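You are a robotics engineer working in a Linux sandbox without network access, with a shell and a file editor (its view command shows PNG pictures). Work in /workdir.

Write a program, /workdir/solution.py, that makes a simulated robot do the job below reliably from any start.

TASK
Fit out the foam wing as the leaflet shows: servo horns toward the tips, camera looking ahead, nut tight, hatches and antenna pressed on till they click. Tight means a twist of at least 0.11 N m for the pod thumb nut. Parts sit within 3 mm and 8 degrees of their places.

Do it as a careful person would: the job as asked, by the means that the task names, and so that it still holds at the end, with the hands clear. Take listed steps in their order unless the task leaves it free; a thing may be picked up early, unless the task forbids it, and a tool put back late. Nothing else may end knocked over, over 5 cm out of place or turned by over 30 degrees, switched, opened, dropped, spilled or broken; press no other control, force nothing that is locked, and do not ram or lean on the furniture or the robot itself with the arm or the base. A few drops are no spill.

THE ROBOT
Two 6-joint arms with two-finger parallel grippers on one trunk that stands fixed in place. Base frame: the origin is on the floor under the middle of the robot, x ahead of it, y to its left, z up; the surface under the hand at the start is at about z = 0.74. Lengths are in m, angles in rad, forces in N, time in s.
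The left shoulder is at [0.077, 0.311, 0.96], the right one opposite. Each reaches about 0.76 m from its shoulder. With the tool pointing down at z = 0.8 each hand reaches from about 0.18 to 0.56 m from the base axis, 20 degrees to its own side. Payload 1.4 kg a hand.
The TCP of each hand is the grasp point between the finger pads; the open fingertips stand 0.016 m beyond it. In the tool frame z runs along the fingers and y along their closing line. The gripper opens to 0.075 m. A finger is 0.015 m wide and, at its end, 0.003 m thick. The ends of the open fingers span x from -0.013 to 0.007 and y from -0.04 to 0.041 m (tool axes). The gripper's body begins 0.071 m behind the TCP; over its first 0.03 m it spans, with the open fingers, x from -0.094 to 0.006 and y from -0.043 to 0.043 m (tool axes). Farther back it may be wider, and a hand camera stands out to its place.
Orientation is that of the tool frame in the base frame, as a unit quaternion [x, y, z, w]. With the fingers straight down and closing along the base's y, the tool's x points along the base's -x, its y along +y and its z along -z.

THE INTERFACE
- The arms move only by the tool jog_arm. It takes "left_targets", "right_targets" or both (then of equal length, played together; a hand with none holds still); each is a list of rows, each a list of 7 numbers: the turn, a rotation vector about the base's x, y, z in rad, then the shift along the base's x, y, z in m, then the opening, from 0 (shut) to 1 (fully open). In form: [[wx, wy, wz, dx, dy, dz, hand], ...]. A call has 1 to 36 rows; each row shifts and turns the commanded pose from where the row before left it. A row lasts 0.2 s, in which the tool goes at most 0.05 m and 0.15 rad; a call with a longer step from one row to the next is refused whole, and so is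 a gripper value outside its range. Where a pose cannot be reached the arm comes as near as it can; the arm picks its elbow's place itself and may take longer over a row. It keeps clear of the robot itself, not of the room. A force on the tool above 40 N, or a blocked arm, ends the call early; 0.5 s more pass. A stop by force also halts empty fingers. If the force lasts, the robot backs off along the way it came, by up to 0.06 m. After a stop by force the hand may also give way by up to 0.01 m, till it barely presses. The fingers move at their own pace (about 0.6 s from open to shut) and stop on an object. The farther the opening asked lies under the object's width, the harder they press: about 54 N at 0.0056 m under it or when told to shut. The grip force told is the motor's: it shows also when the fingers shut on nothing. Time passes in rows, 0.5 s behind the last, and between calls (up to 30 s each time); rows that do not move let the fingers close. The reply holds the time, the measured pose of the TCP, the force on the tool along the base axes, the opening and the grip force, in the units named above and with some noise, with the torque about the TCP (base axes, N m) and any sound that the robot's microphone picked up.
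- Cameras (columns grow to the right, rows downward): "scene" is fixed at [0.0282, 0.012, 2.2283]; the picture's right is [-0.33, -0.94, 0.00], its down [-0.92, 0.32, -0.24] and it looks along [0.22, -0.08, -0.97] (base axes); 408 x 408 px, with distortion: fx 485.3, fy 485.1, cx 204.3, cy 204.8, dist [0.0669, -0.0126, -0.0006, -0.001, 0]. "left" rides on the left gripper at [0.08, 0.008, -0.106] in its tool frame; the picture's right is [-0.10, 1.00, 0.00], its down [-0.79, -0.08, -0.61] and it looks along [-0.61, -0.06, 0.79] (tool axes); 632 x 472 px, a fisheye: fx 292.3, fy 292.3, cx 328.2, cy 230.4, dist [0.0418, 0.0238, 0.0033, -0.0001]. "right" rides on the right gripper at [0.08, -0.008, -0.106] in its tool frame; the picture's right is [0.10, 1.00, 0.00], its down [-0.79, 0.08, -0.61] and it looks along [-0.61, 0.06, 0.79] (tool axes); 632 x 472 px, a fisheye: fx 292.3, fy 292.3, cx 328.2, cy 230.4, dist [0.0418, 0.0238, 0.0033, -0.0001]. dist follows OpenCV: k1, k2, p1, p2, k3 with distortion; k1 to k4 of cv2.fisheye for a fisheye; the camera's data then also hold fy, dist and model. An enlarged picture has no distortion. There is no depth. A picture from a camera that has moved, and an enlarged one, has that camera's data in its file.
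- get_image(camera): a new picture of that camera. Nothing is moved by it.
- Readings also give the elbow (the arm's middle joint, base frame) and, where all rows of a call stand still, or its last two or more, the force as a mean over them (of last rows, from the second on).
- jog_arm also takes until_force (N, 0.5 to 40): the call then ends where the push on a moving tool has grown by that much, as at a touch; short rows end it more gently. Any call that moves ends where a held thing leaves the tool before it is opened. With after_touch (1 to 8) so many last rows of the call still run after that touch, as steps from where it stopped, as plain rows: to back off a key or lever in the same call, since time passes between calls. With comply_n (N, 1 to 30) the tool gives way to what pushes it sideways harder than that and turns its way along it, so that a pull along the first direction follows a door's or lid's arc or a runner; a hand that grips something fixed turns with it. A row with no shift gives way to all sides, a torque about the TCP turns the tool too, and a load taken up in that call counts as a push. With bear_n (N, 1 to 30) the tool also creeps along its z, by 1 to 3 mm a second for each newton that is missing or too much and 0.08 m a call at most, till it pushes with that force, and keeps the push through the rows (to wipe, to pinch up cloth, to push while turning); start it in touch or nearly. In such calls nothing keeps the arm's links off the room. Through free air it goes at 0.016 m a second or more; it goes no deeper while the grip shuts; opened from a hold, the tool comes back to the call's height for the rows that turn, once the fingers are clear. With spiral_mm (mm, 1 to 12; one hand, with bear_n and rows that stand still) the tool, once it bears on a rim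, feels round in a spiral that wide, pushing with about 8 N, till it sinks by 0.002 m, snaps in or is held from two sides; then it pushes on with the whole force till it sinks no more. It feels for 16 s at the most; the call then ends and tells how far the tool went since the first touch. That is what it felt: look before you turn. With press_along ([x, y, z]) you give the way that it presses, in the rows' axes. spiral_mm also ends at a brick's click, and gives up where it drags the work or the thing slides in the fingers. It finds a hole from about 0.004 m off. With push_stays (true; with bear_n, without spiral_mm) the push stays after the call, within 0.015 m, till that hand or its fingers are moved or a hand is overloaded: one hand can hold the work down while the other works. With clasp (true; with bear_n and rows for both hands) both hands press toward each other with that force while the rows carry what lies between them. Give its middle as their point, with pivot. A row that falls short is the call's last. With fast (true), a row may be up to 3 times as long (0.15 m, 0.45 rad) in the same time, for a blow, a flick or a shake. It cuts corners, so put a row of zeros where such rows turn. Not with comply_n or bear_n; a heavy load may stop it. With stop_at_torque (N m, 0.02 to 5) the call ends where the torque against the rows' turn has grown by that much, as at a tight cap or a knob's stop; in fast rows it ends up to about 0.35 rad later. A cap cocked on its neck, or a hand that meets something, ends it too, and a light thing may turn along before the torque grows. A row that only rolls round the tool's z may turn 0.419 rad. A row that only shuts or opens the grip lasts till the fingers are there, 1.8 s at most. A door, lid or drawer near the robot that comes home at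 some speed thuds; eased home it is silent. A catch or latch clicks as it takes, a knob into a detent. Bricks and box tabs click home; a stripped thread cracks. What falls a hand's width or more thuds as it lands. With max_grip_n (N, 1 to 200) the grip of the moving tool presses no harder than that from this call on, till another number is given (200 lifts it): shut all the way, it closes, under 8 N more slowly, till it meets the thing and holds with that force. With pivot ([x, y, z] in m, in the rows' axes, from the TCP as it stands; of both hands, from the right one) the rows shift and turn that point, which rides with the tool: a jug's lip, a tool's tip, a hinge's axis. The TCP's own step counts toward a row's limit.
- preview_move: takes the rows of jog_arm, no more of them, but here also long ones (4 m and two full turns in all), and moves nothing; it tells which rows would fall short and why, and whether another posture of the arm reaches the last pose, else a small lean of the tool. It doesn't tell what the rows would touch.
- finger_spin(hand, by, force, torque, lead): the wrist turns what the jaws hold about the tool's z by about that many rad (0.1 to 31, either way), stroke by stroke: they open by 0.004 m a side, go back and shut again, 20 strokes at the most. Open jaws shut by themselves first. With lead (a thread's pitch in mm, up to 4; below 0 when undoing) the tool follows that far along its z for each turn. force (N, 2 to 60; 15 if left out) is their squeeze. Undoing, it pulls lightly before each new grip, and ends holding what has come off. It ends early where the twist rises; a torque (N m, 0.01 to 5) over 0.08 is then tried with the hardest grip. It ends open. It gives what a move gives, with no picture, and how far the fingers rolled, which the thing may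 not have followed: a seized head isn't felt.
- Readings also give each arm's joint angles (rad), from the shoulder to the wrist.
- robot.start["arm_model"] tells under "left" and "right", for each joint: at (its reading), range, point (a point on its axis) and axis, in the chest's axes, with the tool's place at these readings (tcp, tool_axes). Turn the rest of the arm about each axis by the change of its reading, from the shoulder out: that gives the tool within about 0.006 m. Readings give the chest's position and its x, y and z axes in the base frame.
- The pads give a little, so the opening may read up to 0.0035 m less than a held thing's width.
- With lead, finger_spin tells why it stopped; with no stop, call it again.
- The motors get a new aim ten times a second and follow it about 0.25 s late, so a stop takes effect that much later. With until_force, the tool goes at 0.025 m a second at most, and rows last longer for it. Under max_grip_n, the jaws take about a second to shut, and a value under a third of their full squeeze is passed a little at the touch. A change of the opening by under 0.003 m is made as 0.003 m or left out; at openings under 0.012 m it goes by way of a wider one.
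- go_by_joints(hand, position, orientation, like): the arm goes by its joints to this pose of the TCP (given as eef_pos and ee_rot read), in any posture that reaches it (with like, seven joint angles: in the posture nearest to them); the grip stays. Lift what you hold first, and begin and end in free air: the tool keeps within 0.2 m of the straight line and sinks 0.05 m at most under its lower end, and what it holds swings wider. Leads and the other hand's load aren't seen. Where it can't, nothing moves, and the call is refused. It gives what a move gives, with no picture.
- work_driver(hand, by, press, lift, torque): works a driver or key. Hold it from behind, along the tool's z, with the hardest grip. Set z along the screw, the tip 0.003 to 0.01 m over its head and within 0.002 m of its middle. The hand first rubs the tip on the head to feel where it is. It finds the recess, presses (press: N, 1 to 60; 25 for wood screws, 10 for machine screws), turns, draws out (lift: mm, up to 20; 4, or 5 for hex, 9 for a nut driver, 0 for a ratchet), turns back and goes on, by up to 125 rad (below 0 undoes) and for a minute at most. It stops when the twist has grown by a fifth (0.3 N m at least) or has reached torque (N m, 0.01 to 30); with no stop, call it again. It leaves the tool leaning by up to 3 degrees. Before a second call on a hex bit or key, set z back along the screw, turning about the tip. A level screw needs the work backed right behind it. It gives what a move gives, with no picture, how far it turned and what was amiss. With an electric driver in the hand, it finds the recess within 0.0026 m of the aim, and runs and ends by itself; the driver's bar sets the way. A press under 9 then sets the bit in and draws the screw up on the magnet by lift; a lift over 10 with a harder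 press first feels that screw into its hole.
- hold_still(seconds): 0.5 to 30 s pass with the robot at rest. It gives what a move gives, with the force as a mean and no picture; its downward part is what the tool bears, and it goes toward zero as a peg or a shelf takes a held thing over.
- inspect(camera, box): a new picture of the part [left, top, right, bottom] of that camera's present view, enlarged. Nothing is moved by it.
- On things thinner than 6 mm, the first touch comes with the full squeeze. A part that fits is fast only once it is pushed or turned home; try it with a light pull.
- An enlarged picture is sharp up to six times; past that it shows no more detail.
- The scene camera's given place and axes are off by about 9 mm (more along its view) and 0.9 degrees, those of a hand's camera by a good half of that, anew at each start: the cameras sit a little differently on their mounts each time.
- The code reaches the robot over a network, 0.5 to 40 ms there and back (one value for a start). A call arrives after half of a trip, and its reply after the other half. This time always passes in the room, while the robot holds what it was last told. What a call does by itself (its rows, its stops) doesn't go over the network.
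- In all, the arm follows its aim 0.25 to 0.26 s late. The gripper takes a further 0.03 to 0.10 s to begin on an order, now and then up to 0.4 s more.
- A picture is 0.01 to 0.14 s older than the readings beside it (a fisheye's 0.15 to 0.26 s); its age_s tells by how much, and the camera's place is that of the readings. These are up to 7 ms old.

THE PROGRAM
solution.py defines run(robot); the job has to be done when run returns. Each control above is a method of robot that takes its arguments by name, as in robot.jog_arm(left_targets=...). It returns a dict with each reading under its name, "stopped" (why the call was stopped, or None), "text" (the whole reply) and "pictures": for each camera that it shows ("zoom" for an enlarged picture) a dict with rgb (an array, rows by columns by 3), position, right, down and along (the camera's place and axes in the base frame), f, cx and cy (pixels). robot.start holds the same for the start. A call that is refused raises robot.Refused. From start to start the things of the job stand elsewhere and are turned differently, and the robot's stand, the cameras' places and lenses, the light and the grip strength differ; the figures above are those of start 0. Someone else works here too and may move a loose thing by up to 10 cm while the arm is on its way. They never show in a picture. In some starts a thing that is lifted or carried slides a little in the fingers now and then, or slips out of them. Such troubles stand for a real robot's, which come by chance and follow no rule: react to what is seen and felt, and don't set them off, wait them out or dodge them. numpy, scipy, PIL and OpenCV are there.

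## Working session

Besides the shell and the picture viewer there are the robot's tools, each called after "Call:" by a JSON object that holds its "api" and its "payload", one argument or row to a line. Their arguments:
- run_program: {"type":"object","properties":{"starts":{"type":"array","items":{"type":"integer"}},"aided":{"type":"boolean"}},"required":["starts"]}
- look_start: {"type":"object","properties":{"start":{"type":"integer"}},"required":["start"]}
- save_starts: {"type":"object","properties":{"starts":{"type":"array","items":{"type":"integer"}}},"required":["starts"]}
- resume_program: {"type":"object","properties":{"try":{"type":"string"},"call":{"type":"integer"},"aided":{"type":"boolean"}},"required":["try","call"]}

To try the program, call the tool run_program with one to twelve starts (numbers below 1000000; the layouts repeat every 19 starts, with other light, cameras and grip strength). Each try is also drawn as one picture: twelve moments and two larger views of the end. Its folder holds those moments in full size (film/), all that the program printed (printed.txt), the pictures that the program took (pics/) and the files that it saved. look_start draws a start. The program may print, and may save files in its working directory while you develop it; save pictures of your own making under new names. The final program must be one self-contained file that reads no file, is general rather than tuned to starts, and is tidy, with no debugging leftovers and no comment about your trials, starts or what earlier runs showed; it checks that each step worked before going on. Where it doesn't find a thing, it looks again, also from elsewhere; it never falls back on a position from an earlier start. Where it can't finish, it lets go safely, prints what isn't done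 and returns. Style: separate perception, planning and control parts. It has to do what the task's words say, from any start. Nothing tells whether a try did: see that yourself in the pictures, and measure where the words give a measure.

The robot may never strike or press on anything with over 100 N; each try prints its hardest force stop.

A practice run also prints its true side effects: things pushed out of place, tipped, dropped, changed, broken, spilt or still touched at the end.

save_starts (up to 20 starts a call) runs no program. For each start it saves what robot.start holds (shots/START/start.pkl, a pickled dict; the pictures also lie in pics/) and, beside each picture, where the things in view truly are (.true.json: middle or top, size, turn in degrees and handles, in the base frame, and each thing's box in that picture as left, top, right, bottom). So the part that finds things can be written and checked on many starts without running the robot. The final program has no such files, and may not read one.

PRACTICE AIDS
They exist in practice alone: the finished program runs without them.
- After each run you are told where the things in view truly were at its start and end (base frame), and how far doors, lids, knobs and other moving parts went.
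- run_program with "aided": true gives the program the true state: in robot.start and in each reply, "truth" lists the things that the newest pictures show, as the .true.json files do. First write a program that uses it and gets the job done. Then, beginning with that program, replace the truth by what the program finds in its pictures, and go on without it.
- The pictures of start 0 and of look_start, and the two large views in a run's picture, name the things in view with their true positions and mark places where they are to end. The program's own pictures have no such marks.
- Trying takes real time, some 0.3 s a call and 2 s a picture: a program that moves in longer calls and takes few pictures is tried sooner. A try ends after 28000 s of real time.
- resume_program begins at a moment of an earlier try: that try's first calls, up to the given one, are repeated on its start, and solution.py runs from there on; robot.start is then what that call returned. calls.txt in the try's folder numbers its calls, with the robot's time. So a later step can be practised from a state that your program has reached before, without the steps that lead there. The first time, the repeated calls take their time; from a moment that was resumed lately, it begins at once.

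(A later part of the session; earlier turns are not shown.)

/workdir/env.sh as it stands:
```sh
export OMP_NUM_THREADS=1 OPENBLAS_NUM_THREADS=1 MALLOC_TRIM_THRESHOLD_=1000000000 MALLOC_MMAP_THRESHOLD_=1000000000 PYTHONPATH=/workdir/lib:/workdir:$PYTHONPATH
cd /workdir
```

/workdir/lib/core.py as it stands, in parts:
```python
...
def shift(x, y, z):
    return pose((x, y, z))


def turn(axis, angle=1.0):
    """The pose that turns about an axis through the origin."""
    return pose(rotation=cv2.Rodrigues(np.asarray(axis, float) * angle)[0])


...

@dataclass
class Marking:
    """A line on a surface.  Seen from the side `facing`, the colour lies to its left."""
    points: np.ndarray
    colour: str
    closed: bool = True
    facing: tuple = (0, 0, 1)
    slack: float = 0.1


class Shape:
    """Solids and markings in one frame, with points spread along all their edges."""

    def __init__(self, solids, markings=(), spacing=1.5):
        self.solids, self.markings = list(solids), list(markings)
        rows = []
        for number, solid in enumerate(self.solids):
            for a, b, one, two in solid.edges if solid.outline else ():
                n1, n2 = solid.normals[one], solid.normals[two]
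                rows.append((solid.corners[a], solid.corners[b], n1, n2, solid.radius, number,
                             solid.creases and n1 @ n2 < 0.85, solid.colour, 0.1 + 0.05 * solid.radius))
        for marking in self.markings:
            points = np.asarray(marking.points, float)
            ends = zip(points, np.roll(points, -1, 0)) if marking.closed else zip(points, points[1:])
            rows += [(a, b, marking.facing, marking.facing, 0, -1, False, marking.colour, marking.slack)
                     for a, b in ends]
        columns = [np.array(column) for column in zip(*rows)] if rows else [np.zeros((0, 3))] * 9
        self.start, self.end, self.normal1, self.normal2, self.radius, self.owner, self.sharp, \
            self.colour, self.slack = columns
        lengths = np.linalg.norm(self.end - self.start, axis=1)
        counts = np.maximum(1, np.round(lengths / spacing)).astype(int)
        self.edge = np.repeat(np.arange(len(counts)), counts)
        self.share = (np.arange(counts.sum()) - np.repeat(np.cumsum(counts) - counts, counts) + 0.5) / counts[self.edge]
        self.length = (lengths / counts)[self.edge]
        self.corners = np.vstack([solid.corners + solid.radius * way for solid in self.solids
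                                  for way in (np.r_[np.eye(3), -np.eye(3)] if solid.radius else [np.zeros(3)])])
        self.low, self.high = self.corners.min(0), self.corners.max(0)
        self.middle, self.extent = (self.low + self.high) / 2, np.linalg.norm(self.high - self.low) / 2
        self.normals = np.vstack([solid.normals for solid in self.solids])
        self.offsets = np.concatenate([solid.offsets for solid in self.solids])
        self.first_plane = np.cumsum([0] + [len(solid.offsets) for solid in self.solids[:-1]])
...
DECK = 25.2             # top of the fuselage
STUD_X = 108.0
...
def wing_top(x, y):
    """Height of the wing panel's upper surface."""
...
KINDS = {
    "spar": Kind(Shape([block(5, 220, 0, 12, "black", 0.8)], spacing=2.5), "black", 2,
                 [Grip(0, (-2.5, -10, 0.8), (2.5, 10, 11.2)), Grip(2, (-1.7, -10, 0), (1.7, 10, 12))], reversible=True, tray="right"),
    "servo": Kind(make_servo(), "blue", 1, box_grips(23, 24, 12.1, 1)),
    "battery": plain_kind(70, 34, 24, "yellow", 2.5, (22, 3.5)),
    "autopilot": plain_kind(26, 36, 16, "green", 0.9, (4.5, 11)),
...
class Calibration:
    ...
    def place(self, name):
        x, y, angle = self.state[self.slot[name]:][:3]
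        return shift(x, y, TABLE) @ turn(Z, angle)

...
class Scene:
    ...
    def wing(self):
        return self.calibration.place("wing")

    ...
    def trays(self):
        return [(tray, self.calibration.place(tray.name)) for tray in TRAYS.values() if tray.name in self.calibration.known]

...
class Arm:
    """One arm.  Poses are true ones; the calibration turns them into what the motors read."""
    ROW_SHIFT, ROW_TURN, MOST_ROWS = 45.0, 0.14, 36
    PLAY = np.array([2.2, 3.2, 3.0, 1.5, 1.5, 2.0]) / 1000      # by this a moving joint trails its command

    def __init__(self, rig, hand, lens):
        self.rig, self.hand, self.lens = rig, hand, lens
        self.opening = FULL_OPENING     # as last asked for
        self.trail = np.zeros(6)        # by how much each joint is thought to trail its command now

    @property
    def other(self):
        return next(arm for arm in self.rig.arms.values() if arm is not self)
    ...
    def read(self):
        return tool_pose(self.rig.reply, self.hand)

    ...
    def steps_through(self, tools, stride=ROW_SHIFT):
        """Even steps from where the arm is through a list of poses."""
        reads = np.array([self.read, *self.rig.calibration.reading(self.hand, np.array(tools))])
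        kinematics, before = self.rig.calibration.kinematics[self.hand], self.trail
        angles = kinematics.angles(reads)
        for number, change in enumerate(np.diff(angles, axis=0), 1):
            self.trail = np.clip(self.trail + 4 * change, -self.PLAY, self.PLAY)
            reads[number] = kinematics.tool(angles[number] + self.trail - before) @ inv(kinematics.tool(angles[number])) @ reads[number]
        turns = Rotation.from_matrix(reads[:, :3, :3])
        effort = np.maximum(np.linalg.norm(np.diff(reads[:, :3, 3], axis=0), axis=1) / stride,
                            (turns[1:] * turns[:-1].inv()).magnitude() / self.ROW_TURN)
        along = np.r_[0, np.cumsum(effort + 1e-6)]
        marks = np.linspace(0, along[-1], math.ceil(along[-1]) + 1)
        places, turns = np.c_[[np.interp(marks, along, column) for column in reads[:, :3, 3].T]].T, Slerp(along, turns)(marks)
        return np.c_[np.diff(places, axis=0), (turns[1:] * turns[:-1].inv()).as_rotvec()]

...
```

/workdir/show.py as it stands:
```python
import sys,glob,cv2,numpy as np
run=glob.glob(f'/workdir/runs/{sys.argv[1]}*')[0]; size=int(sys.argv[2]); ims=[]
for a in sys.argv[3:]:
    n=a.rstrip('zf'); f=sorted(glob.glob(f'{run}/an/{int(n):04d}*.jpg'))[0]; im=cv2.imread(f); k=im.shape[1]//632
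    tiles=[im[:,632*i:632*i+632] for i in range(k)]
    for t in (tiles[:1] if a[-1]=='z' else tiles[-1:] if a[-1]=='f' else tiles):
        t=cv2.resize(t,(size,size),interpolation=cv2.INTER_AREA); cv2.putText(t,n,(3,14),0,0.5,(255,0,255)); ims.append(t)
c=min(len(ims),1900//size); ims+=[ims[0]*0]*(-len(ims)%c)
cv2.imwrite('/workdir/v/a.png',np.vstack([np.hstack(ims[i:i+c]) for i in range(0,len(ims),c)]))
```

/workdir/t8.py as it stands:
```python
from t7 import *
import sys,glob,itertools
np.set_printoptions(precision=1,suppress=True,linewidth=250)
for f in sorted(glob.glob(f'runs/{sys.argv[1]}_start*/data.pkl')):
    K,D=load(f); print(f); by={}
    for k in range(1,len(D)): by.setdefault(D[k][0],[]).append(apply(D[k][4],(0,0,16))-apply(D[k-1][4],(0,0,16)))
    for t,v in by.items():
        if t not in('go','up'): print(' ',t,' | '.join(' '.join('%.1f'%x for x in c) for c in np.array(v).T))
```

Call:
{"api": "run_program", "payload": {
  "starts": [0,4],
  "aided": true
}}

```text
start 0: the program ran to its end; ended at 79 s after 83 calls; force stops 0; side effects: none; picture: runs/016_start0/film.png
truly, at the start (base frame, m): foam wing middle [0.391, -0.112, 0.758], turned -89.0 degrees; carbon spar middle [0.407, -0.394, 0.75], turned -2.0 degrees; wing battery middle [0.314, 0.284, 0.756], turned -93.0 degrees; radio receiver middle [0.283, 0.213, 0.751], turned 99.0 degrees; autopilot module middle [0.394, 0.28, 0.752], turned -93.0 degrees; motor driver middle [0.335, 0.223, 0.751], turned -93.0 degrees; wing camera middle [0.449, 0.215, 0.757], turned -93.0 degrees; satellite receiver middle [0.391, 0.218, 0.752], turned -93.0 degrees; video transmitter middle [0.452, 0.277, 0.755], turned -93.0 degrees; servo middle [0.293, 0.171, 0.756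], turned -93.0 degrees; servo middle [0.349, 0.168, 0.756], turned -93.0 degrees; wing fin middle [0.424, 0.167, 0.783], turned -93.0 degrees; wing fin middle [0.505, 0.162, 0.783], turned -93.0 degrees; motor pod middle [0.505, 0.244, 0.759], turned -93.0 degrees; nose hatch middle [0.335, -0.452, 0.753], turned -92.0 degrees; tail hatch middle [0.462, -0.457, 0.752], turned -92.0 degrees
truly, at the end (base frame, m): foam wing middle [0.391, -0.112, 0.758], turned -89.0 degrees; carbon spar middle [0.407, -0.394, 0.75], turned -2.0 degrees; wing battery middle [0.314, 0.284, 0.756], turned -93.0 degrees; radio receiver middle [0.283, 0.213, 0.751], turned 99.0 degrees; autopilot module middle [0.394, 0.28, 0.752], turned -93.0 degrees; motor driver middle [0.335, 0.223, 0.751], turned -93.0 degrees; wing camera middle [0.449, 0.215, 0.757], turned -93.0 degrees; satellite receiver middle [0.391, 0.218, 0.752], turned -93.0 degrees; video transmitter middle [0.452, 0.277, 0.755], turned -93.0 degrees; servo middle [0.293, 0.171, 0.756], turned -93.0 degrees; servo middle [0.349, 0.168, 0.756], turned -93.0 degrees; wing fin middle [0.424, 0.167, 0.783], turned -93.0 degrees; wing fin middle [0.505, 0.162, 0.783], turned -93.0 degrees; motor pod middle [0.505, 0.244, 0.759], turned -93.0 degrees; nose hatch middle [0.335, -0.452, 0.753], turned -92.0 degrees; tail hatch middle [0.462, -0.457, 0.752], turned -92.0 degrees

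start 4: the program ran to its end; ended at 81 s after 83 calls; force stops 0; side effects: none; picture: runs/016_start4/film.png
truly, at the start (base frame, m): foam wing middle [0.413, -0.072, 0.758], turned -88.0 degrees; carbon spar middle [0.417, -0.386, 0.75], turned -3.0 degrees; wing battery middle [0.306, 0.32, 0.756], turned -90.0 degrees; radio receiver middle [0.287, 0.274, 0.751], turned -71.0 degrees; autopilot module middle [0.329, 0.265, 0.752], turned -76.0 degrees; motor driver middle [0.214, 0.228, 0.747], turned 89.0 degrees; wing camera middle [0.444, 0.258, 0.757], turned -90.0 degrees; satellite receiver middle [0.386, 0.258, 0.752], turned -90.0 degrees; video transmitter middle [0.444, 0.32, 0.755], turned -90.0 degrees; servo middle [0.279, 0.198, 0.756], turned -179.0 degrees; servo middle [0.346, 0.206, 0.756], turned -90.0 degrees; wing fin middle [0.421, 0.208, 0.783], turned -90.0 degrees; wing fin middle [0.503, 0.208, 0.783], turned -90.0 degrees; motor pod middle [0.498, 0.29, 0.759], turned -90.0 degrees; nose hatch middle [0.328, -0.469, 0.753], turned 157.0 degrees; tail hatch middle [0.458, -0.45, 0.752], turned 76.0 degrees
truly, at the end (base frame, m): foam wing middle [0.413, -0.072, 0.758], turned -88.0 degrees; carbon spar middle [0.417, -0.386, 0.75], turned -3.0 degrees; wing battery middle [0.306, 0.32, 0.756], turned -90.0 degrees; radio receiver middle [0.287, 0.274, 0.751], turned -71.0 degrees; autopilot module middle [0.329, 0.265, 0.752], turned -76.0 degrees; motor driver middle [0.214, 0.228, 0.747], turned 89.0 degrees; wing camera middle [0.444, 0.258, 0.757], turned -90.0 degrees; satellite receiver middle [0.386, 0.258, 0.752], turned -90.0 degrees; video transmitter middle [0.444, 0.32, 0.755], turned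 -90.0 degrees; servo middle [0.279, 0.198, 0.756], turned -179.0 degrees; servo middle [0.346, 0.206, 0.756], turned -90.0 degrees; wing fin middle [0.421, 0.208, 0.783], turned -90.0 degrees; wing fin middle [0.503, 0.208, 0.783], turned -90.0 degrees; motor pod middle [0.498, 0.29, 0.759], turned -90.0 degrees; nose hatch middle [0.328, -0.469, 0.753], turned 157.0 degrees; tail hatch middle [0.458, -0.45, 0.752], turned 76.0 degrees
```

```bash
cd /workdir; source env.sh; python3 t8.py 016; tail -1 runs/016_start0/log.txt; grep -h -m1 until_f runs/016_start0/log.txt;  grep -h -m1 comply runs/016_start0/log.txt
```

```text
runs/016_start0/data.pkl
  tiny 0.0 0.0 0.0 0.0 0.0 0.0 0.0 0.0 | 0.0 0.0 0.0 0.0 0.0 0.0 0.0 0.0 | -0.1 0.0 0.0 0.0 0.0 -0.1 0.0 0.0
  x 0.0 0.2 0.0 -0.0 0.0 1.7 0.0 0.0 -1.9 0.1 0.0 -0.6 -0.8 -0.1 | 0.1 0.1 0.0 -0.2 0.0 0.4 0.0 -0.1 0.0 -0.2 0.1 0.3 0.5 0.0 | 0.0 -0.3 0.0 -0.8 0.0 -0.8 0.0 0.0 -1.8 0.5 0.0 -0.3 -1.2 0.0
  y 0.0 -0.5 0.0 0.0 0.0 -0.1 0.1 0.1 -0.1 -0.4 -0.2 0.0 0.0 0.0 | 0.0 1.1 -0.0 0.0 1.1 -0.1 0.5 0.4 -0.4 -0.1 -0.9 0.0 -0.5 -0.3 | 0.0 0.4 -0.7 0.1 0.3 -0.2 0.2 -0.2 -0.1 -0.2 -0.3 0.1 0.0 0.2
  down 0.3 1.2 1.1 2.0 2.2 0.5 1.4 2.5 0.2 1.4 | 0.2 0.1 -0.3 0.6 0.9 0.1 -0.2 -0.0 1.2 0.6 | -5.2 -3.9 -4.5 -3.0 -4.2 -5.4 -2.9 -2.9 -6.0 -4.6
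  slow 0.8 0.6 0.9 -0.1 -0.8 | -0.0 0.1 0.7 0.2 -0.8 | -4.1 -3.4 -2.6 -4.0 -4.5
  fast 0.9 0.4 1.4 0.7 0.9 | 0.3 -0.4 0.1 -0.4 0.1 | -3.5 -4.5 -4.1 -4.0 -2.9
  until 0.2 0.2 0.4 -0.2 -0.4 | -1.0 -0.0 0.4 -1.1 -0.1 | -3.9 -4.5 -3.8 -4.5 -4.8
  comply -0.0 -0.1 -0.3 0.2 0.8 | -0.0 -0.2 0.1 0.2 -0.3 | -3.7 -4.2 -5.3 -3.8 -3.7
  bear 0.4 | 0.1 | -0.6
runs/016_start4/data.pkl
  tiny 0.0 0.0 0.0 0.0 0.0 -0.1 0.0 0.0 | 0.0 0.0 0.0 0.0 0.0 0.0 0.0 0.0 | 0.0 0.0 0.0 -0.1 0.0 0.0 0.0 -0.1
  x -0.1 0.1 0.0 0.9 0.1 0.9 0.5 0.0 0.1 0.0 -0.9 0.0 -1.5 -0.7 | 0.2 0.0 0.0 0.2 0.0 -0.7 0.3 0.0 -0.2 0.0 0.8 -0.8 -0.2 1.6 | -1.4 0.0 0.0 -0.3 0.0 0.3 0.0 0.1 -0.1 0.0 -0.8 -0.2 -1.7 -0.3
  y -0.4 -0.5 0.0 -0.0 0.4 0.0 -0.2 0.0 -0.1 0.0 0.2 0.0 0.1 -0.0 | -1.1 0.5 0.0 0.5 0.1 -0.1 1.4 -0.5 0.0 -0.2 -0.8 0.1 -0.7 0.3 | -0.5 0.0 0.0 0.0 0.2 0.0 0.2 0.1 -0.1 -0.2 -0.1 0.1 -0.0 0.2
  down 0.9 1.4 0.5 0.3 2.9 1.6 1.0 1.8 1.4 0.6 | 0.3 0.3 -0.7 0.2 0.1 0.4 -1.8 -0.2 1.0 0.0 | -4.1 -3.9 -4.3 -4.7 -2.1 -4.1 -4.6 -3.5 -4.1 -5.1
  slow 0.1 -0.0 1.3 1.1 -0.8 | -0.2 -0.6 -0.1 -0.0 -0.2 | -3.7 -3.3 -2.7 -2.7 -4.8
  fast -0.1 0.3 0.9 -0.1 1.3 | -0.3 1.2 -0.2 0.3 0.5 | -4.1 -4.0 -4.5 -4.1 -3.1
  until -0.7 0.1 0.6 0.1 0.3 | 0.6 0.8 -0.1 -0.4 0.0 | -4.6 -4.2 -4.1 -3.8 -4.1
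  comply 1.0 -0.2 -0.5 0.5 0.4 | -1.1 0.1 0.2 0.0 0.1 | -2.8 -4.2 -4.6 -3.5 -3.8
  bear 0.1 | -0.2 | -0.4
[83 78s] L 1r (0.0 0.0 0.0) -> (459.0 292.6 915.3) F (1.3 0.3 0.4) w74.9 {'bear_n': 1} 
[63 61s] L 1r (0.0 0.0 -5.0) -> (460.7 289.1 876.1) F (0.8 0.8 0.3) w74.9 {'until_force': 6} 
[64 62s] L 1r (0.0 0.0 -5.0) -> (460.6 289.1 872.4) F (-0.2 -0.5 1.0) w74.9 {'comply_n': 3} 
```

```bash
cd /workdir; source env.sh; for s in 0 1 4 5; do echo "--- $s"; grep -E "search|refit .* False" runs/015_start$s/log.txt | cut -c1-170; done; grep -E "RESULT|RELEASED|PRESSED|TROUBLE|Error" runs/015_start5/log.txt | sed 's/ wing \[.*//' | cut -c1-140 | grep -E "servo|TROU"; python3 show.py 015_start0 470 47z 91z 154z; cp v/a.png v/b.png; python3 show.py 015_start4 470 136z 234z 247z; python3 -c "
import cv2,numpy as np
cv2.imwrite('v/a.png',np.vstack([cv2.imread('v/b.png'),cv2.imread('v/a.png')]))"; ls runs/015_start0/an | tr '\n' ' '
```

```text
--- 0
[8 13s] search 18s servo:0.75 servo:0.75 batte:0.54* autop:0.68 recei:0.84 motor:0.74 trans:0.71 satel:0.76 pod:0.90 camer:0.63 fin:0.69 fin:0.59
[16 36s] search 4s spar:0.94 nut:0.68 tail :0.78 nose :0.81 anten:0.68*
[91 194s] refit motor driver False (0.0 0.0 0.0 | 0.0 0.0 0.0) (342.4 223.5 743.5)
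[145 316s] refit transmitter False (0.0 0.0 0.0 | 0.0 0.0 0.0) (373.6 -181.8 755.0)
[154 331s] refit satellite False (0.0 0.0 0.0 | 0.0 0.0 0.0) (398.4 218.6 743.4)
--- 1
[8 13s] search 19s servo:0.61 servo:0.64 batte:0.83 autop:0.74 recei:0.85 motor:0.71 trans:0.67 satel:0.75 pod:0.87 camer:0.67 fin:0.67 fin:0.53
[16 39s] search 7s spar:0.91 nut:0.70 tail :0.71 nose :0.81 anten:0.67*
[56 103s] refit servo False (0.0 0.0 0.0 | 0.0 0.0 0.0) (432.3 61.8 747.0)
[316 449s] refit transmitter False (0.0 0.0 0.0 | 0.0 0.0 0.0) (362.2 -135.7 755.0)
--- 4
[8 11s] search 15s servo:0.64 servo:0.74 batte:0.75 autop:0.75 recei:0.87 motor:0.00 trans:0.75 satel:0.74 pod:0.90 camer:0.61 fin:0.68 fin:0.72
[12 25s] search 1s servo:0.64 servo:0.74 batte:0.75 autop:0.75 recei:0.87 motor:0.74 trans:0.75 satel:0.74 pod:0.90 camer:0.61 fin:0.68 fin:0.72
[20 40s] search 16s spar:0.92 nut:0.65 tail :0.76 nose :0.81 anten:0.47*
[42 96s] refit servo False (0.0 0.0 0.0 | 0.0 0.0 0.0) (473.6 34.5 747.0)
[48 103s] refit servo False (0.0 0.0 0.0 | 0.0 0.0 0.0) (479.1 22.4 747.0)
[136 260s] refit autopilot False (0.0 0.0 0.0 | 0.0 0.0 0.0) (341.5 265.8 740.4)
[171 332s] refit receiver False (0.0 0.0 0.0 | 0.0 0.0 0.0) (400.5 -99.4 757.2)
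[234 454s] refit transmitter False (0.0 0.0 0.0 | 0.0 0.0 0.0) (455.6 321.6 743.4)
[266 523s] refit satellite False (0.0 0.0 0.0 | 0.0 0.0 0.0) (391.6 -26.5 755.0)
--- 5
[8 12s] search 18s servo:0.60 servo:0.00 batte:0.51* autop:0.74 recei:0.76 motor:0.80 trans:0.67 satel:0.75 pod:0.90 camer:0.67 fin:0.68 fin:0.74
[12 28s] search 2s servo:0.60 servo:0.64 batte:0.77 autop:0.74 recei:0.76 motor:0.80 trans:0.67 satel:0.75 pod:0.90 camer:0.67 fin:0.68 fin:0.74
[20 43s] search 7s spar:0.94 nut:0.63 tail :0.79 nose :0.83 anten:0.70*
[20 43s] TROUBLE there is no way to bring the spar to its place
[37 84s] RESULT left servo B 0 rim 8 (-2.3 0.4 4.7 | 0.1 -0.0 0.1) TRUE (63.8 121.3 26.0) yaw -180 tilt 0 z [13, 38]
[79 146s] RESULT right servo B 0 rim 8 (3.8 2.0 7.4 | 0.1 -0.7 0.0) TRUE (65.2 -119.8 29.0) yaw 0 tilt 1 z [16, 42]
[86 156s] RESULT right servo B 1 rim 8 (3.4 0.1 4.2 | 0.1 -0.6 0.4) TRUE (63.3 -121.9 26.0) yaw 0 tilt 1 z [13, 38]
0004.jpg 0008.jpg 0012.jpg 0016.jpg 0020.jpg 0027.jpg 0030.jpg 0033.jpg 0037.jpg 0044.jpg 0047.jpg 0058.jpg 0065.jpg 0068.jpg 0075.jpg 0079.jpg 0087.jpg 0091.jpg 0095.jpg 0102.jpg 0110.jpg 0117.jpg 0120.jpg 0124.jpg 0132.jpg 0140.jpg 0145.jpg 0150.jpg 0154.jpg 
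```

View /workdir/v/a.png

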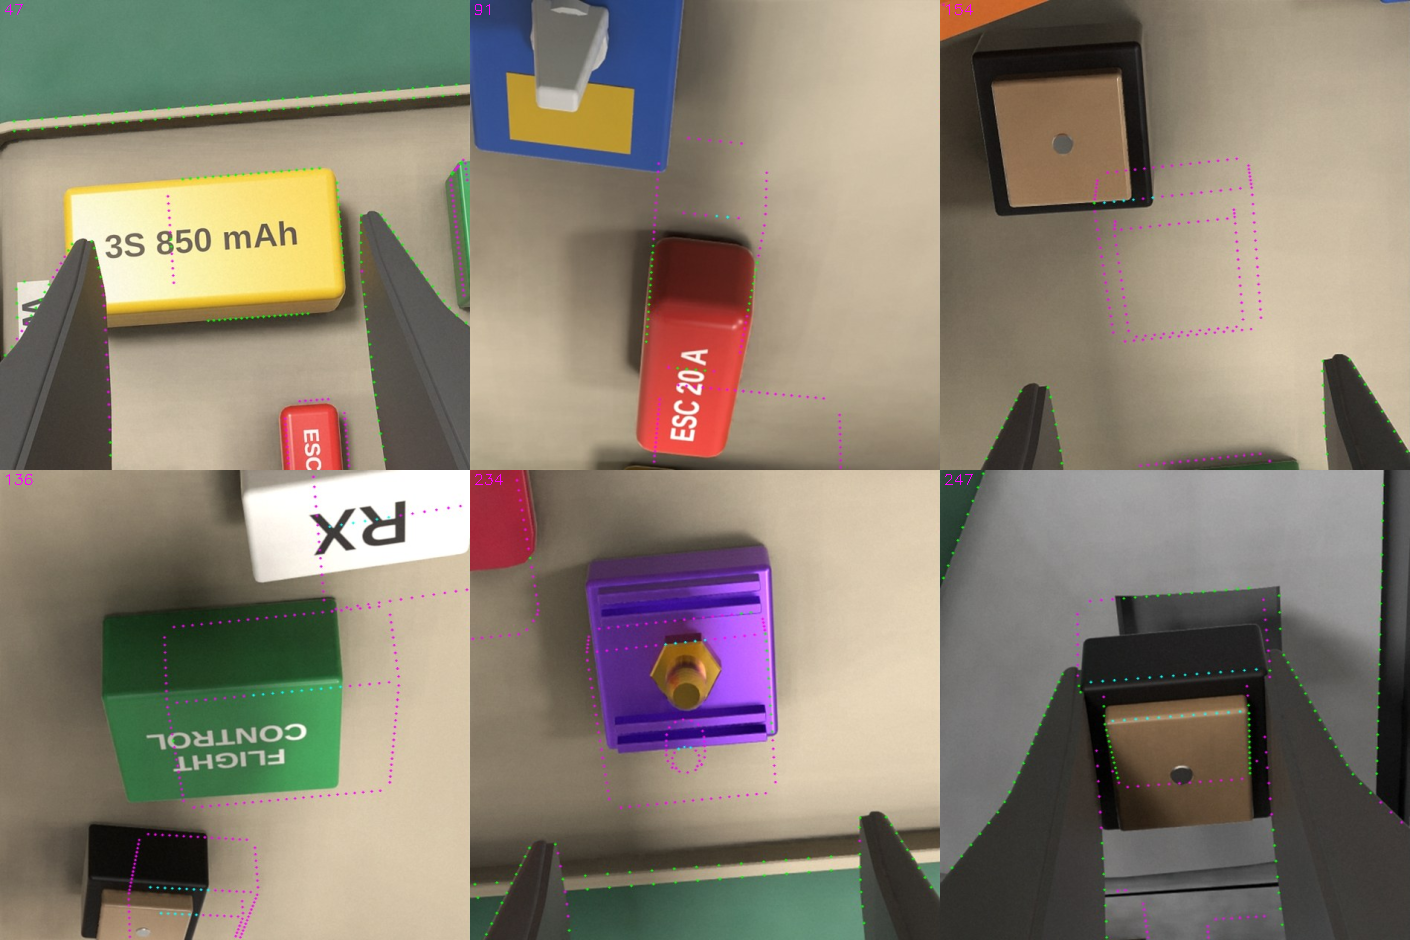

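```bash
cd /workdir; sed -n '/^\[33 /,/^\[48 /p' runs/015_start5/log.txt | cut -c1-200; grep -E "^\[(13[3-6]|23[0-4]) " runs/015_start4/log.txt | cut -c1-170
```

```text
[133 254s] look L wing (0.9 0.8 0.0 | -0.0 0.0 0.2)
[133 254s] refit battery True (-0.3 0.1 0.4 | 0.5 0.5 -0.1) (352.9 -96.5 750.2)
[133 254s] PRESSED TRUE (-64.0 -0.1 24.0) yaw 0 tilt 0 z [12, 36] wing [411, -93, -91.0]
[133 254s] ===== autopilot real 562s cpu 81s mem 232
[133 254s] plan 1.6s autopilot seat 2.4 left tilt 32 head 15 open 45 short 0.0 > left tilt 30 head -1 open 40 short 3.5 tip (1.1 0.0 9.1) w 36.0
[134 260s] L 9r (-37.1 353.5 -17.9) -> (323.5 260.8 818.8) F (0.8 -0.8 -0.9) w45.1  
[136 260s] look L wing (-7.4 -3.2 6.5 | -0.3 -0.3 0.2)
[136 260s] refit autopilot False (0.0 0.0 0.0 | 0.0 0.0 0.0) (341.5 265.8 740.4)
[136 260s] TROUBLE the autopilot is not where it was
[136 260s] ===== radio receiver real 571s cpu 83s mem 232
[136 260s] plan 1.7s radio receiver seat 2.2 left tilt 30 head -71 open 23 short 0.0 > left tilt 30 head -91 open 18 short 3.5 tip (0.0 -4.2 10.2) w 14.0
[230 441s] look R wing (0.3 -0.9 -0.1 | -0.0 0.0 -0.1)
[230 441s] refit motor driver True (-0.2 -0.7 0.0 | -0.0 -0.2 -0.6) (478.7 -98.1 757.7)
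[230 441s] PRESSED TRUE (73.0 -0.7 26.0) yaw -180 tilt 90 z [19, 34] wing [401, -93, -91.0]
[230 441s] ===== video transmitter real 949s cpu 109s mem 232
[230 441s] plan 5.5s video transmitter table 5.5 left tilt 1 head 91 open 37 short 0.0 > left tilt 0 head -90 open 32 short 0.0 tip (0.0 1.0 4.2) w 28.0
[231 452s] R 17r (-210.1 -399.0 133.7) -> (265.3 -503.6 961.0) F (0.2 -1.3 0.7) w0.0  
[232 454s] L 7r (192.9 -175.1 -149.1) -> (456.2 316.9 818.5) F (0.3 -0.1 0.1) w36.7  
[234 454s] look L NO WING (-1.9 -1.1 2.8 | -0.5 0.4 -0.1)
[234 454s] refit transmitter False (0.0 0.0 0.0 | 0.0 0.0 0.0) (455.6 321.6 743.4)
[234 454s] TROUBLE the transmitter is not where it was
[234 454s] ===== satellite receiver real 968s cpu 116s mem 232
[234 454s] plan 1.8s satellite receiver seat 1.2 left tilt 1 head 90 open 33 short 0.0 > left tilt 0 head -92 open 28 short 2.5 tip (0.0 3.6 7.2) w 24.0
```

```bash
cd /workdir; source env.sh; grep -E "^\[(23[5-9]|24[0-7]) " runs/015_start4/log.txt | cut -c1-170;  grep -E "^\[(3[7-9]|4[0-9]) " runs/015_start5/log.txt | cut -c1-190; tail -5 runs/015_start5/log.txt | cut -c1-200
```

```text
[235 458s] L 2r (-53.5 -59.9 1.8) -> (398.2 256.5 819.8) F (1.0 0.2 -0.2) w32.9  
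[237 458s] look L NO WING (0.2 0.4 1.3 | 0.2 -0.3 -0.1)
[237 458s] refit satellite True (-2.3 -9.3 0.3 | 0.9 0.5 -0.3) (395.3 249.5 743.2)
[237 458s] plan 0.8s satellite receiver seat 1.2 left tilt 1 head 89 open 33 short 0.0 > left tilt 0 head -92 open 28 short 2.5 tip (0.0 3.6 7.2) w 24.0
[238 461s] L 1r (-1.8 -9.9 -0.5) -> (394.7 246.7 821.6) F (-1.0 -0.3 0.0) w32.9  
[240 461s] look L NO WING (0.1 -0.2 -0.2 | 0.0 -0.0 0.0)
[240 461s] refit satellite True (-0.1 0.1 0.2 | 0.4 -0.1 -0.0) (395.1 249.5 743.4)
[241 463s] L 3r (-1.2 -0.6 -42.2) -> (395.9 245.5 781.8) F (-1.0 1.2 0.9) w32.9  
[242 464s] L 2r (-0.7 1.5 -15.3) -> (395.6 246.4 766.7) F (-0.2 -0.2 0.2) w32.9  
[243 465s] L 1r (0.0 0.0 0.0) -> (395.4 246.6 766.4) F (0.3 0.1 0.5) w22.7  
[244 466s] L 3r (2.6 -0.0 43.5) -> (396.4 245.8 805.4) F (1.5 -0.5 -0.9) w22.7 rel (-8.1 272.9 27.4 | 0.1 0.7 1.1)  
[245 472s] L 27r (0.5 -258.9 2.7) -> (392.6 -19.6 809.2) F (0.2 -0.7 -0.5) w22.7 rel (-2.8 1.7 31.1 | 0.1 0.7 0.1)  
[247 472s] look L wing (-1.0 7.2 -5.4 | 0.5 0.6 0.0) load 0.48 (-4.7 -0.0 1.7 | -1.0 25.6 0.2)
[37 84s] look L wing (1.0 -0.3 0.2 | -0.1 0.1 -0.0) load 0.83 (0.2 0.0 -0.2 | 0.0 -0.0 -0.1)
[37 84s] RESULT left servo B 0 rim 8 (-2.3 0.4 4.7 | 0.1 -0.0 0.1) TRUE (63.8 121.3 26.0) yaw -180 tilt 0 z [13, 38] wing [418, -120, -92.0]
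[38 86s] L 1r (0.0 0.0 0.0) -> (488.6 -1.8 771.1) F (-0.1 -0.6 0.3) w27.7 rel (-1.0 -0.8 1.4 | 0.1 -0.1 0.1)  
[39 88s] L 3r (1.4 -1.0 44.7) -> (489.3 -1.3 809.3) F (2.4 -1.6 -1.1) w27.7  
[41 88s] look L wing (-0.0 0.9 -0.8 | 0.0 -0.0 0.1)
[41 88s] refit servo True (-3.7 -0.3 1.6 | 0.5 0.0 -0.3) (493.0 -2.3 748.6)
[41 88s] RELEASED TRUE (59.8 122.2 21.0) yaw -179 tilt 22 z [6, 37] wing [418, -120, -92.0]
[42 91s] L 7r (-7.8 -7.8 -33.7) -> (483.2 -9.0 782.9) F (-0.4 0.4 -0.4) w0.0  
[43 92s] L 1r (3.9 3.0 -2.9) -> (484.8 -7.5 777.0) F (2.2 -0.8 -0.7) w0.0  
[44 94s] L 8r (0.0 0.0 0.0) -> (487.4 -7.4 773.9) F (-1.1 -0.7 4.8) w0.0 {'bear_n': 10, 'press_along': [0, 0, -1]} 
[44 94s] tip z 18.494163974181795
[45 95s] L 4r (0.6 -0.4 63.2) -> (486.7 -6.2 813.4) F (1.7 -1.0 0.1) w0.0  
[47 95s] look L wing (-0.2 -0.5 -0.1 | -0.0 -0.1 -0.1)
[47 95s] refit servo True (0.1 0.2 0.1 | -0.0 -0.1 0.6) (492.6 -2.7 748.7)
[47 95s] PRESSED TRUE (59.8 122.2 21.0) yaw -179 tilt 22 z [6, 37] wing [418, -120, -92.0]
[47 95s] ===== right servo real 190s cpu 49s mem 241
[47 95s] plan 6.9s right servo table 4.5 left tilt 15 head -34 open 33 short 0.0 > left tilt 15 head 0 open 28 short 0.0 tip (-4.4 0.0 4.3) w 24.0
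[48 107s] L 13r (-245.6 319.9 -0.4) -> (244.4 317.7 816.8) F (-1.1 -0.7 0.8) w33.0  
[323 473s] tip z 26.669309554294657
[324 474s] L 4r (0.2 -0.1 63.0) -> (422.5 -42.8 822.7) F (0.2 0.8 0.2) w0.0  
[326 474s] look L wing (-1.0 -1.6 0.1 | -0.0 -0.0 -0.2)
[326 474s] refit satellite True (-0.1 -1.1 1.0 | -0.7 -0.5 -1.1) (421.5 -44.2 753.6)
[326 474s] PRESSED TRUE (-13.8 72.4 22.0) yaw -179 tilt 0 z [13, 30] wing [426, -116, -93.0]
```

```bash
cd /workdir; source env.sh
python3 - <<'EOF'
def sub(f,a,b):
    s=open(f).read(); assert s.count(a)==1,(f,a,s.count(a)); open(f,'w').write(s.replace(a,b))
def cut(f,a,b,new):
    s=open(f).read(); i=s.index(a); j=s.index(b,i) if b else len(s); open(f,'w').write(s[:i]+new+s[j:])
open('ed.py','w').write('''def sub(f,a,b):
    f='/workdir/src/'+f; s=open(f).read(); assert s.count(a)==1,(f,a,s.count(a)); open(f,'w').write(s.replace(a,b))
def cut(f,a,b,new):
    f='/workdir/src/'+f; s=open(f).read(); assert s.count(a)==1,(f,a,s.count(a)); i=s.index(a); j=s.index(b,i) if b else len(s); open(f,'w').write(s[:i]+new+s[j:])
''')
cut('src/c_catalogue.py','@dataclass\nclass Seat:',None,'''@dataclass
class Seat:
    """A part's place in the wing.  Coming down, the part first touches at the height `rim` over its
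    place.  Below the height `caught` it is surely in and may be let go."""
    name: str
    kind: str
    frame: np.ndarray
    rim: float
    caught: float
    fit: str = "pocket"


def deck_pocket(name, kind, x, floor):
    return Seat(name, kind, shift(x, 0, floor), DECK - floor, min(DECK - floor - 2.8, 7))


def panel_pocket(name, kind, x, y, floor, angle=0.0):
    half, steps = KINDS[kind].shape.high[0] + 0.5, np.linspace(-1, 1, 5)
    rims = [wing_top(x + half * a, y + half * b).max() - floor for a, b in ((steps, 1), (steps, -1), (1, steps), (-1, steps))]
    return Seat(name, kind, shift(x, y, floor) @ turn(Z, angle), max(rims), min(rims) - 2.8)


SEATS = [
    Seat("spar", "spar", shift(20, 0, 12), DECK - 12, 8),
    panel_pocket("left servo", "servo", 63, 122, 6, np.pi),
    panel_pocket("right servo", "servo", 63, -122, 6),
    deck_pocket("battery", "battery", -61.1, 12.2),
    deck_pocket("autopilot", "autopilot", 46.9, 19.2),
    deck_pocket("radio receiver", "receiver", -7, 19.2),
    deck_pocket("motor driver", "motor driver", 75.1, 19.2),
    panel_pocket("video transmitter", "transmitter", -11, -72, 13),
    panel_pocket("satellite receiver", "satellite", -11, 72, 13),
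    Seat("motor pod", "pod", shift(STUD_X, 0, DECK), 11.8, 3, "stud"),
    Seat("thumb nut", "nut", shift(STUD_X, 0, DECK + 3.5), 8.3, 7, "thread"),
    Seat("tail hatch", "tail hatch", shift(59, 0, DECK), 9, 3.5, "click"),
    Seat("nose hatch", "nose hatch", shift(-47, 0, DECK), 11, 3.5, "click"),
    Seat("antenna", "antenna", shift(-11, -72, 27), 8, 5, "click"),
    deck_pocket("camera", "camera", -123.2, 17.2),
    Seat("right fin", "fin", shift(79.2, -202, 4), 16, 10),
    Seat("left fin", "fin", shift(79.2, 202, 4), 16, 10),
]

''')
sub('src/j_arm.py','''    PLAY = np.array([2.2, 3.2, 3.0, 1.5, 1.5, 2.0]) / 1000      # by this a moving joint trails its command
''','')
sub('src/j_arm.py','''        self.trail = np.zeros(6)        # by how much each joint is thought to trail its command now
''','')
cut('src/j_arm.py','        kinematics, before = self.rig','        turns = Rotation.from_matrix(reads','')
EOF
python3 build.py; python3 -c "
from core import *
for s in SEATS: print(s.name,round(s.rim,1),round(s.caught,1),end='; ')
print()
for k,v in KINDS.items(): print(k,[np.round(r,2).tolist() for r in v.rests])
"; cat t6.py; sed -n 1,200p t2.py | head -40
```

```text
spar 13.2 8; left servo 9.5 2.9; right servo 9.5 2.9; battery 13.0 7; autopilot 6.0 3.2; radio receiver 6.0 3.2; motor driver 6.0 3.2; video transmitter 9.5 4.9; satellite receiver 9.4 5.0; motor pod 11.8 3; thumb nut 8.3 7; tail hatch 9 3.5; nose hatch 11 3.5; antenna 8 5; camera 8.0 5.2; right fin 16 10; left fin 16 10; 
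spar [[-0.0, -0.0, -1.0], [1.0, -0.0, 0.0]]
servo [[-0.0, -0.0, -1.0], [1.0, 0.0, 0.0], [-1.0, 0.0, -0.0], [-0.0, 1.0, -0.0], [-0.0, -1.0, -0.0], [-0.0, 0.63, 0.77]]
battery [[-0.0, -0.0, -1.0], [1.0, -0.0, 0.0], [0.0, 1.0, 0.0], [-0.0, -0.0, 1.0]]
autopilot [[-0.0, -0.0, -1.0], [1.0, -0.0, -0.0], [-0.0, 1.0, -0.0], [0.0, 0.0, 1.0]]
receiver [[-0.0, -0.0, -1.0], [1.0, -0.0, 0.0], [-0.0, 1.0, -0.0], [0.0, 0.0, 1.0]]
motor driver [[-0.0, -0.0, -1.0], [1.0, -0.0, 0.0], [-0.0, 1.0, -0.0], [0.0, 0.0, 1.0]]
transmitter [[-0.0, -0.0, -1.0], [1.0, -0.0, -0.0], [0.0, -0.0, 1.0]]
satellite [[-0.0, -0.0, -1.0], [1.0, 0.0, 0.0], [-0.0, 0.0, 1.0]]
pod [[-0.0, -0.0, -1.0], [0.68, -0.0, -0.73], [-0.55, 0.0, 0.84], [-0.0, -0.0, 1.0]]
nut [[-0.0, -0.0, -1.0], [0.99, -0.16, 0.0]]
tail hatch [[-0.0, -0.0, -1.0], [-0.0, 0.0, 1.0]]
nose hatch [[-0.0, -0.0, -1.0], [-0.0, 0.0, 1.0]]
antenna [[-0.0, -0.0, -1.0], [0.98, 0.19, -0.09], [0.0, -0.0, 1.0]]
camera [[-0.0, -0.0, -1.0], [1.0, -0.0, -0.0], [-0.97, -0.0, 0.25], [-0.0, 1.0, -0.0], [-0.0, -1.0, 0.0], [0.09, -0.0, 1.0]]
fin [[-0.0, -0.0, -1.0], [0.0, 1.0, -0.0], [-0.0, -1.0, -0.0]]
from truthscene import *
import time
def tl(h): return '%.0f'%(np.arccos(-h.tool[2,2])/DEG)
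for i in map(int,sys.argv[1:]):
    S=truth_scene(i); P=Planner(S); out=[]; t0=time.time()
    for seat in SEATS:
        parts=[p for p in S.parts if p.name==seat.kind and not p.seat and p.bearer]
        if not parts: out.append(seat.name[:8]+' absent'); continue
        msg=seat.name.replace('left ','L').replace('right ','R')[:7]+':'
        for leg in range(3):
            c,part=min(((P.plan(p,seat),p) for p in parts),key=lambda e:e[0].cost); parts=[part]
            if not c.take: msg+='NONE'; break
            msg+=f"{c.take.hand[0].upper()}{tl(c.take)}/{tl(c.leave)}" + (f"s{c.leave.short:.0f}" if c.leave.short else '')
            if c.goal=='seat': msg+=f'({c.cost:.1f})'; break
            msg+='>'; part.frame=c.leave.frame
        part.bearer,part.frame,part.seat='wing',seat.frame,seat; out.append(msg)
    print(i,'%.0fs'%(time.time()-t0),' '.join(out),flush=True)
from cal import *
import time
_,NOM,M=pickle.load(open('/workdir/fingercal.pkl','rb'))
ims=[]
for i in map(int,sys.argv[1:]):
    C,V=load_survey(i); S=Scene(C,{h:inv(NOM[h]) for h in HANDS}); l=survey_log(i)
    e=[e for e in l if e['tag']=='survey left2'][0]; v=View([Picture(e['pic'])],C.camera('left',camera_pose(e['pic'])@NOM['left']),V['left',0].blockers)
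    v.pictures=[Picture(e['pic'],foam_balance(v,S.wing))]
    S.leaflet,sc=search_leaflet(v,S.wing)
    T=truth(i); w=[t for t in T if t['name']=='foam wing'][0]; off=C.place('wing')[:2,3]-np.array(w['centre'][:2])*1000
    t0=time.time(); out=[]
    for h in HANDS:
        parts=[p for p in S.parts if (h=='right')==(p.name in('spar','nut','antenna','tail hatch','nose hatch'))]
        S.search(V[h,0],parts,C.place(TRAYS[h].name)[:3,3]); s0=[p.score for p in parts]
        S.search(V[h,1],parts,C.place(TRAYS[h].name)[:3,3])
        for p,a in zip(parts,s0):
            tt=[t for t in T if NAMES.get(t['name'])==p.name]; msg=''
            if p.bearer is None: msg='MISSING'
            elif tt:
                P=apply(p.frame,p.kind.shape.corners); c=apply(p.frame,p.kind.shape.middle)
                t=min(tt,key=lambda t:np.linalg.norm(c[:2]-off-np.array(t['centre'][:2])*1000)); d=np.linalg.norm(c[:2]-off-np.array(t['centre'][:2])*1000)
                ya=wrap(heading(p.frame)/DEG-t['yaw']-90,360/p.kind.turns)
                if d>9: msg+=f' d={d:.0f}'
                if abs(ya)>8 and p.name!='nut': msg+=f' yaw={ya:.0f}'
                if abs(np.degrees(np.arccos(np.clip(p.frame[2,2],-1,1)))-t['tilt'])>10: msg+=f" tilt={np.degrees(np.arccos(np.clip(p.frame[2,2],-1,1))):.0f}/{t['tilt']}"
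            if msg or p.score<0.6: out.append(f'{p.name[:6]} {p.score:.2f}{msg}')
        v=V[h,0]; ims.append(draw(v.pictures[1],[(p.kind.shape,inv(v.camera)@p.frame) for p in parts if p.bearer],1.5,v.blockers,crop=660))
    print(i,'%.0fs'%(time.time()-t0),' | '.join(out),flush=True)
mont(ims[::2][:6],f'v/s{sys.argv[1]}.png',3)
```

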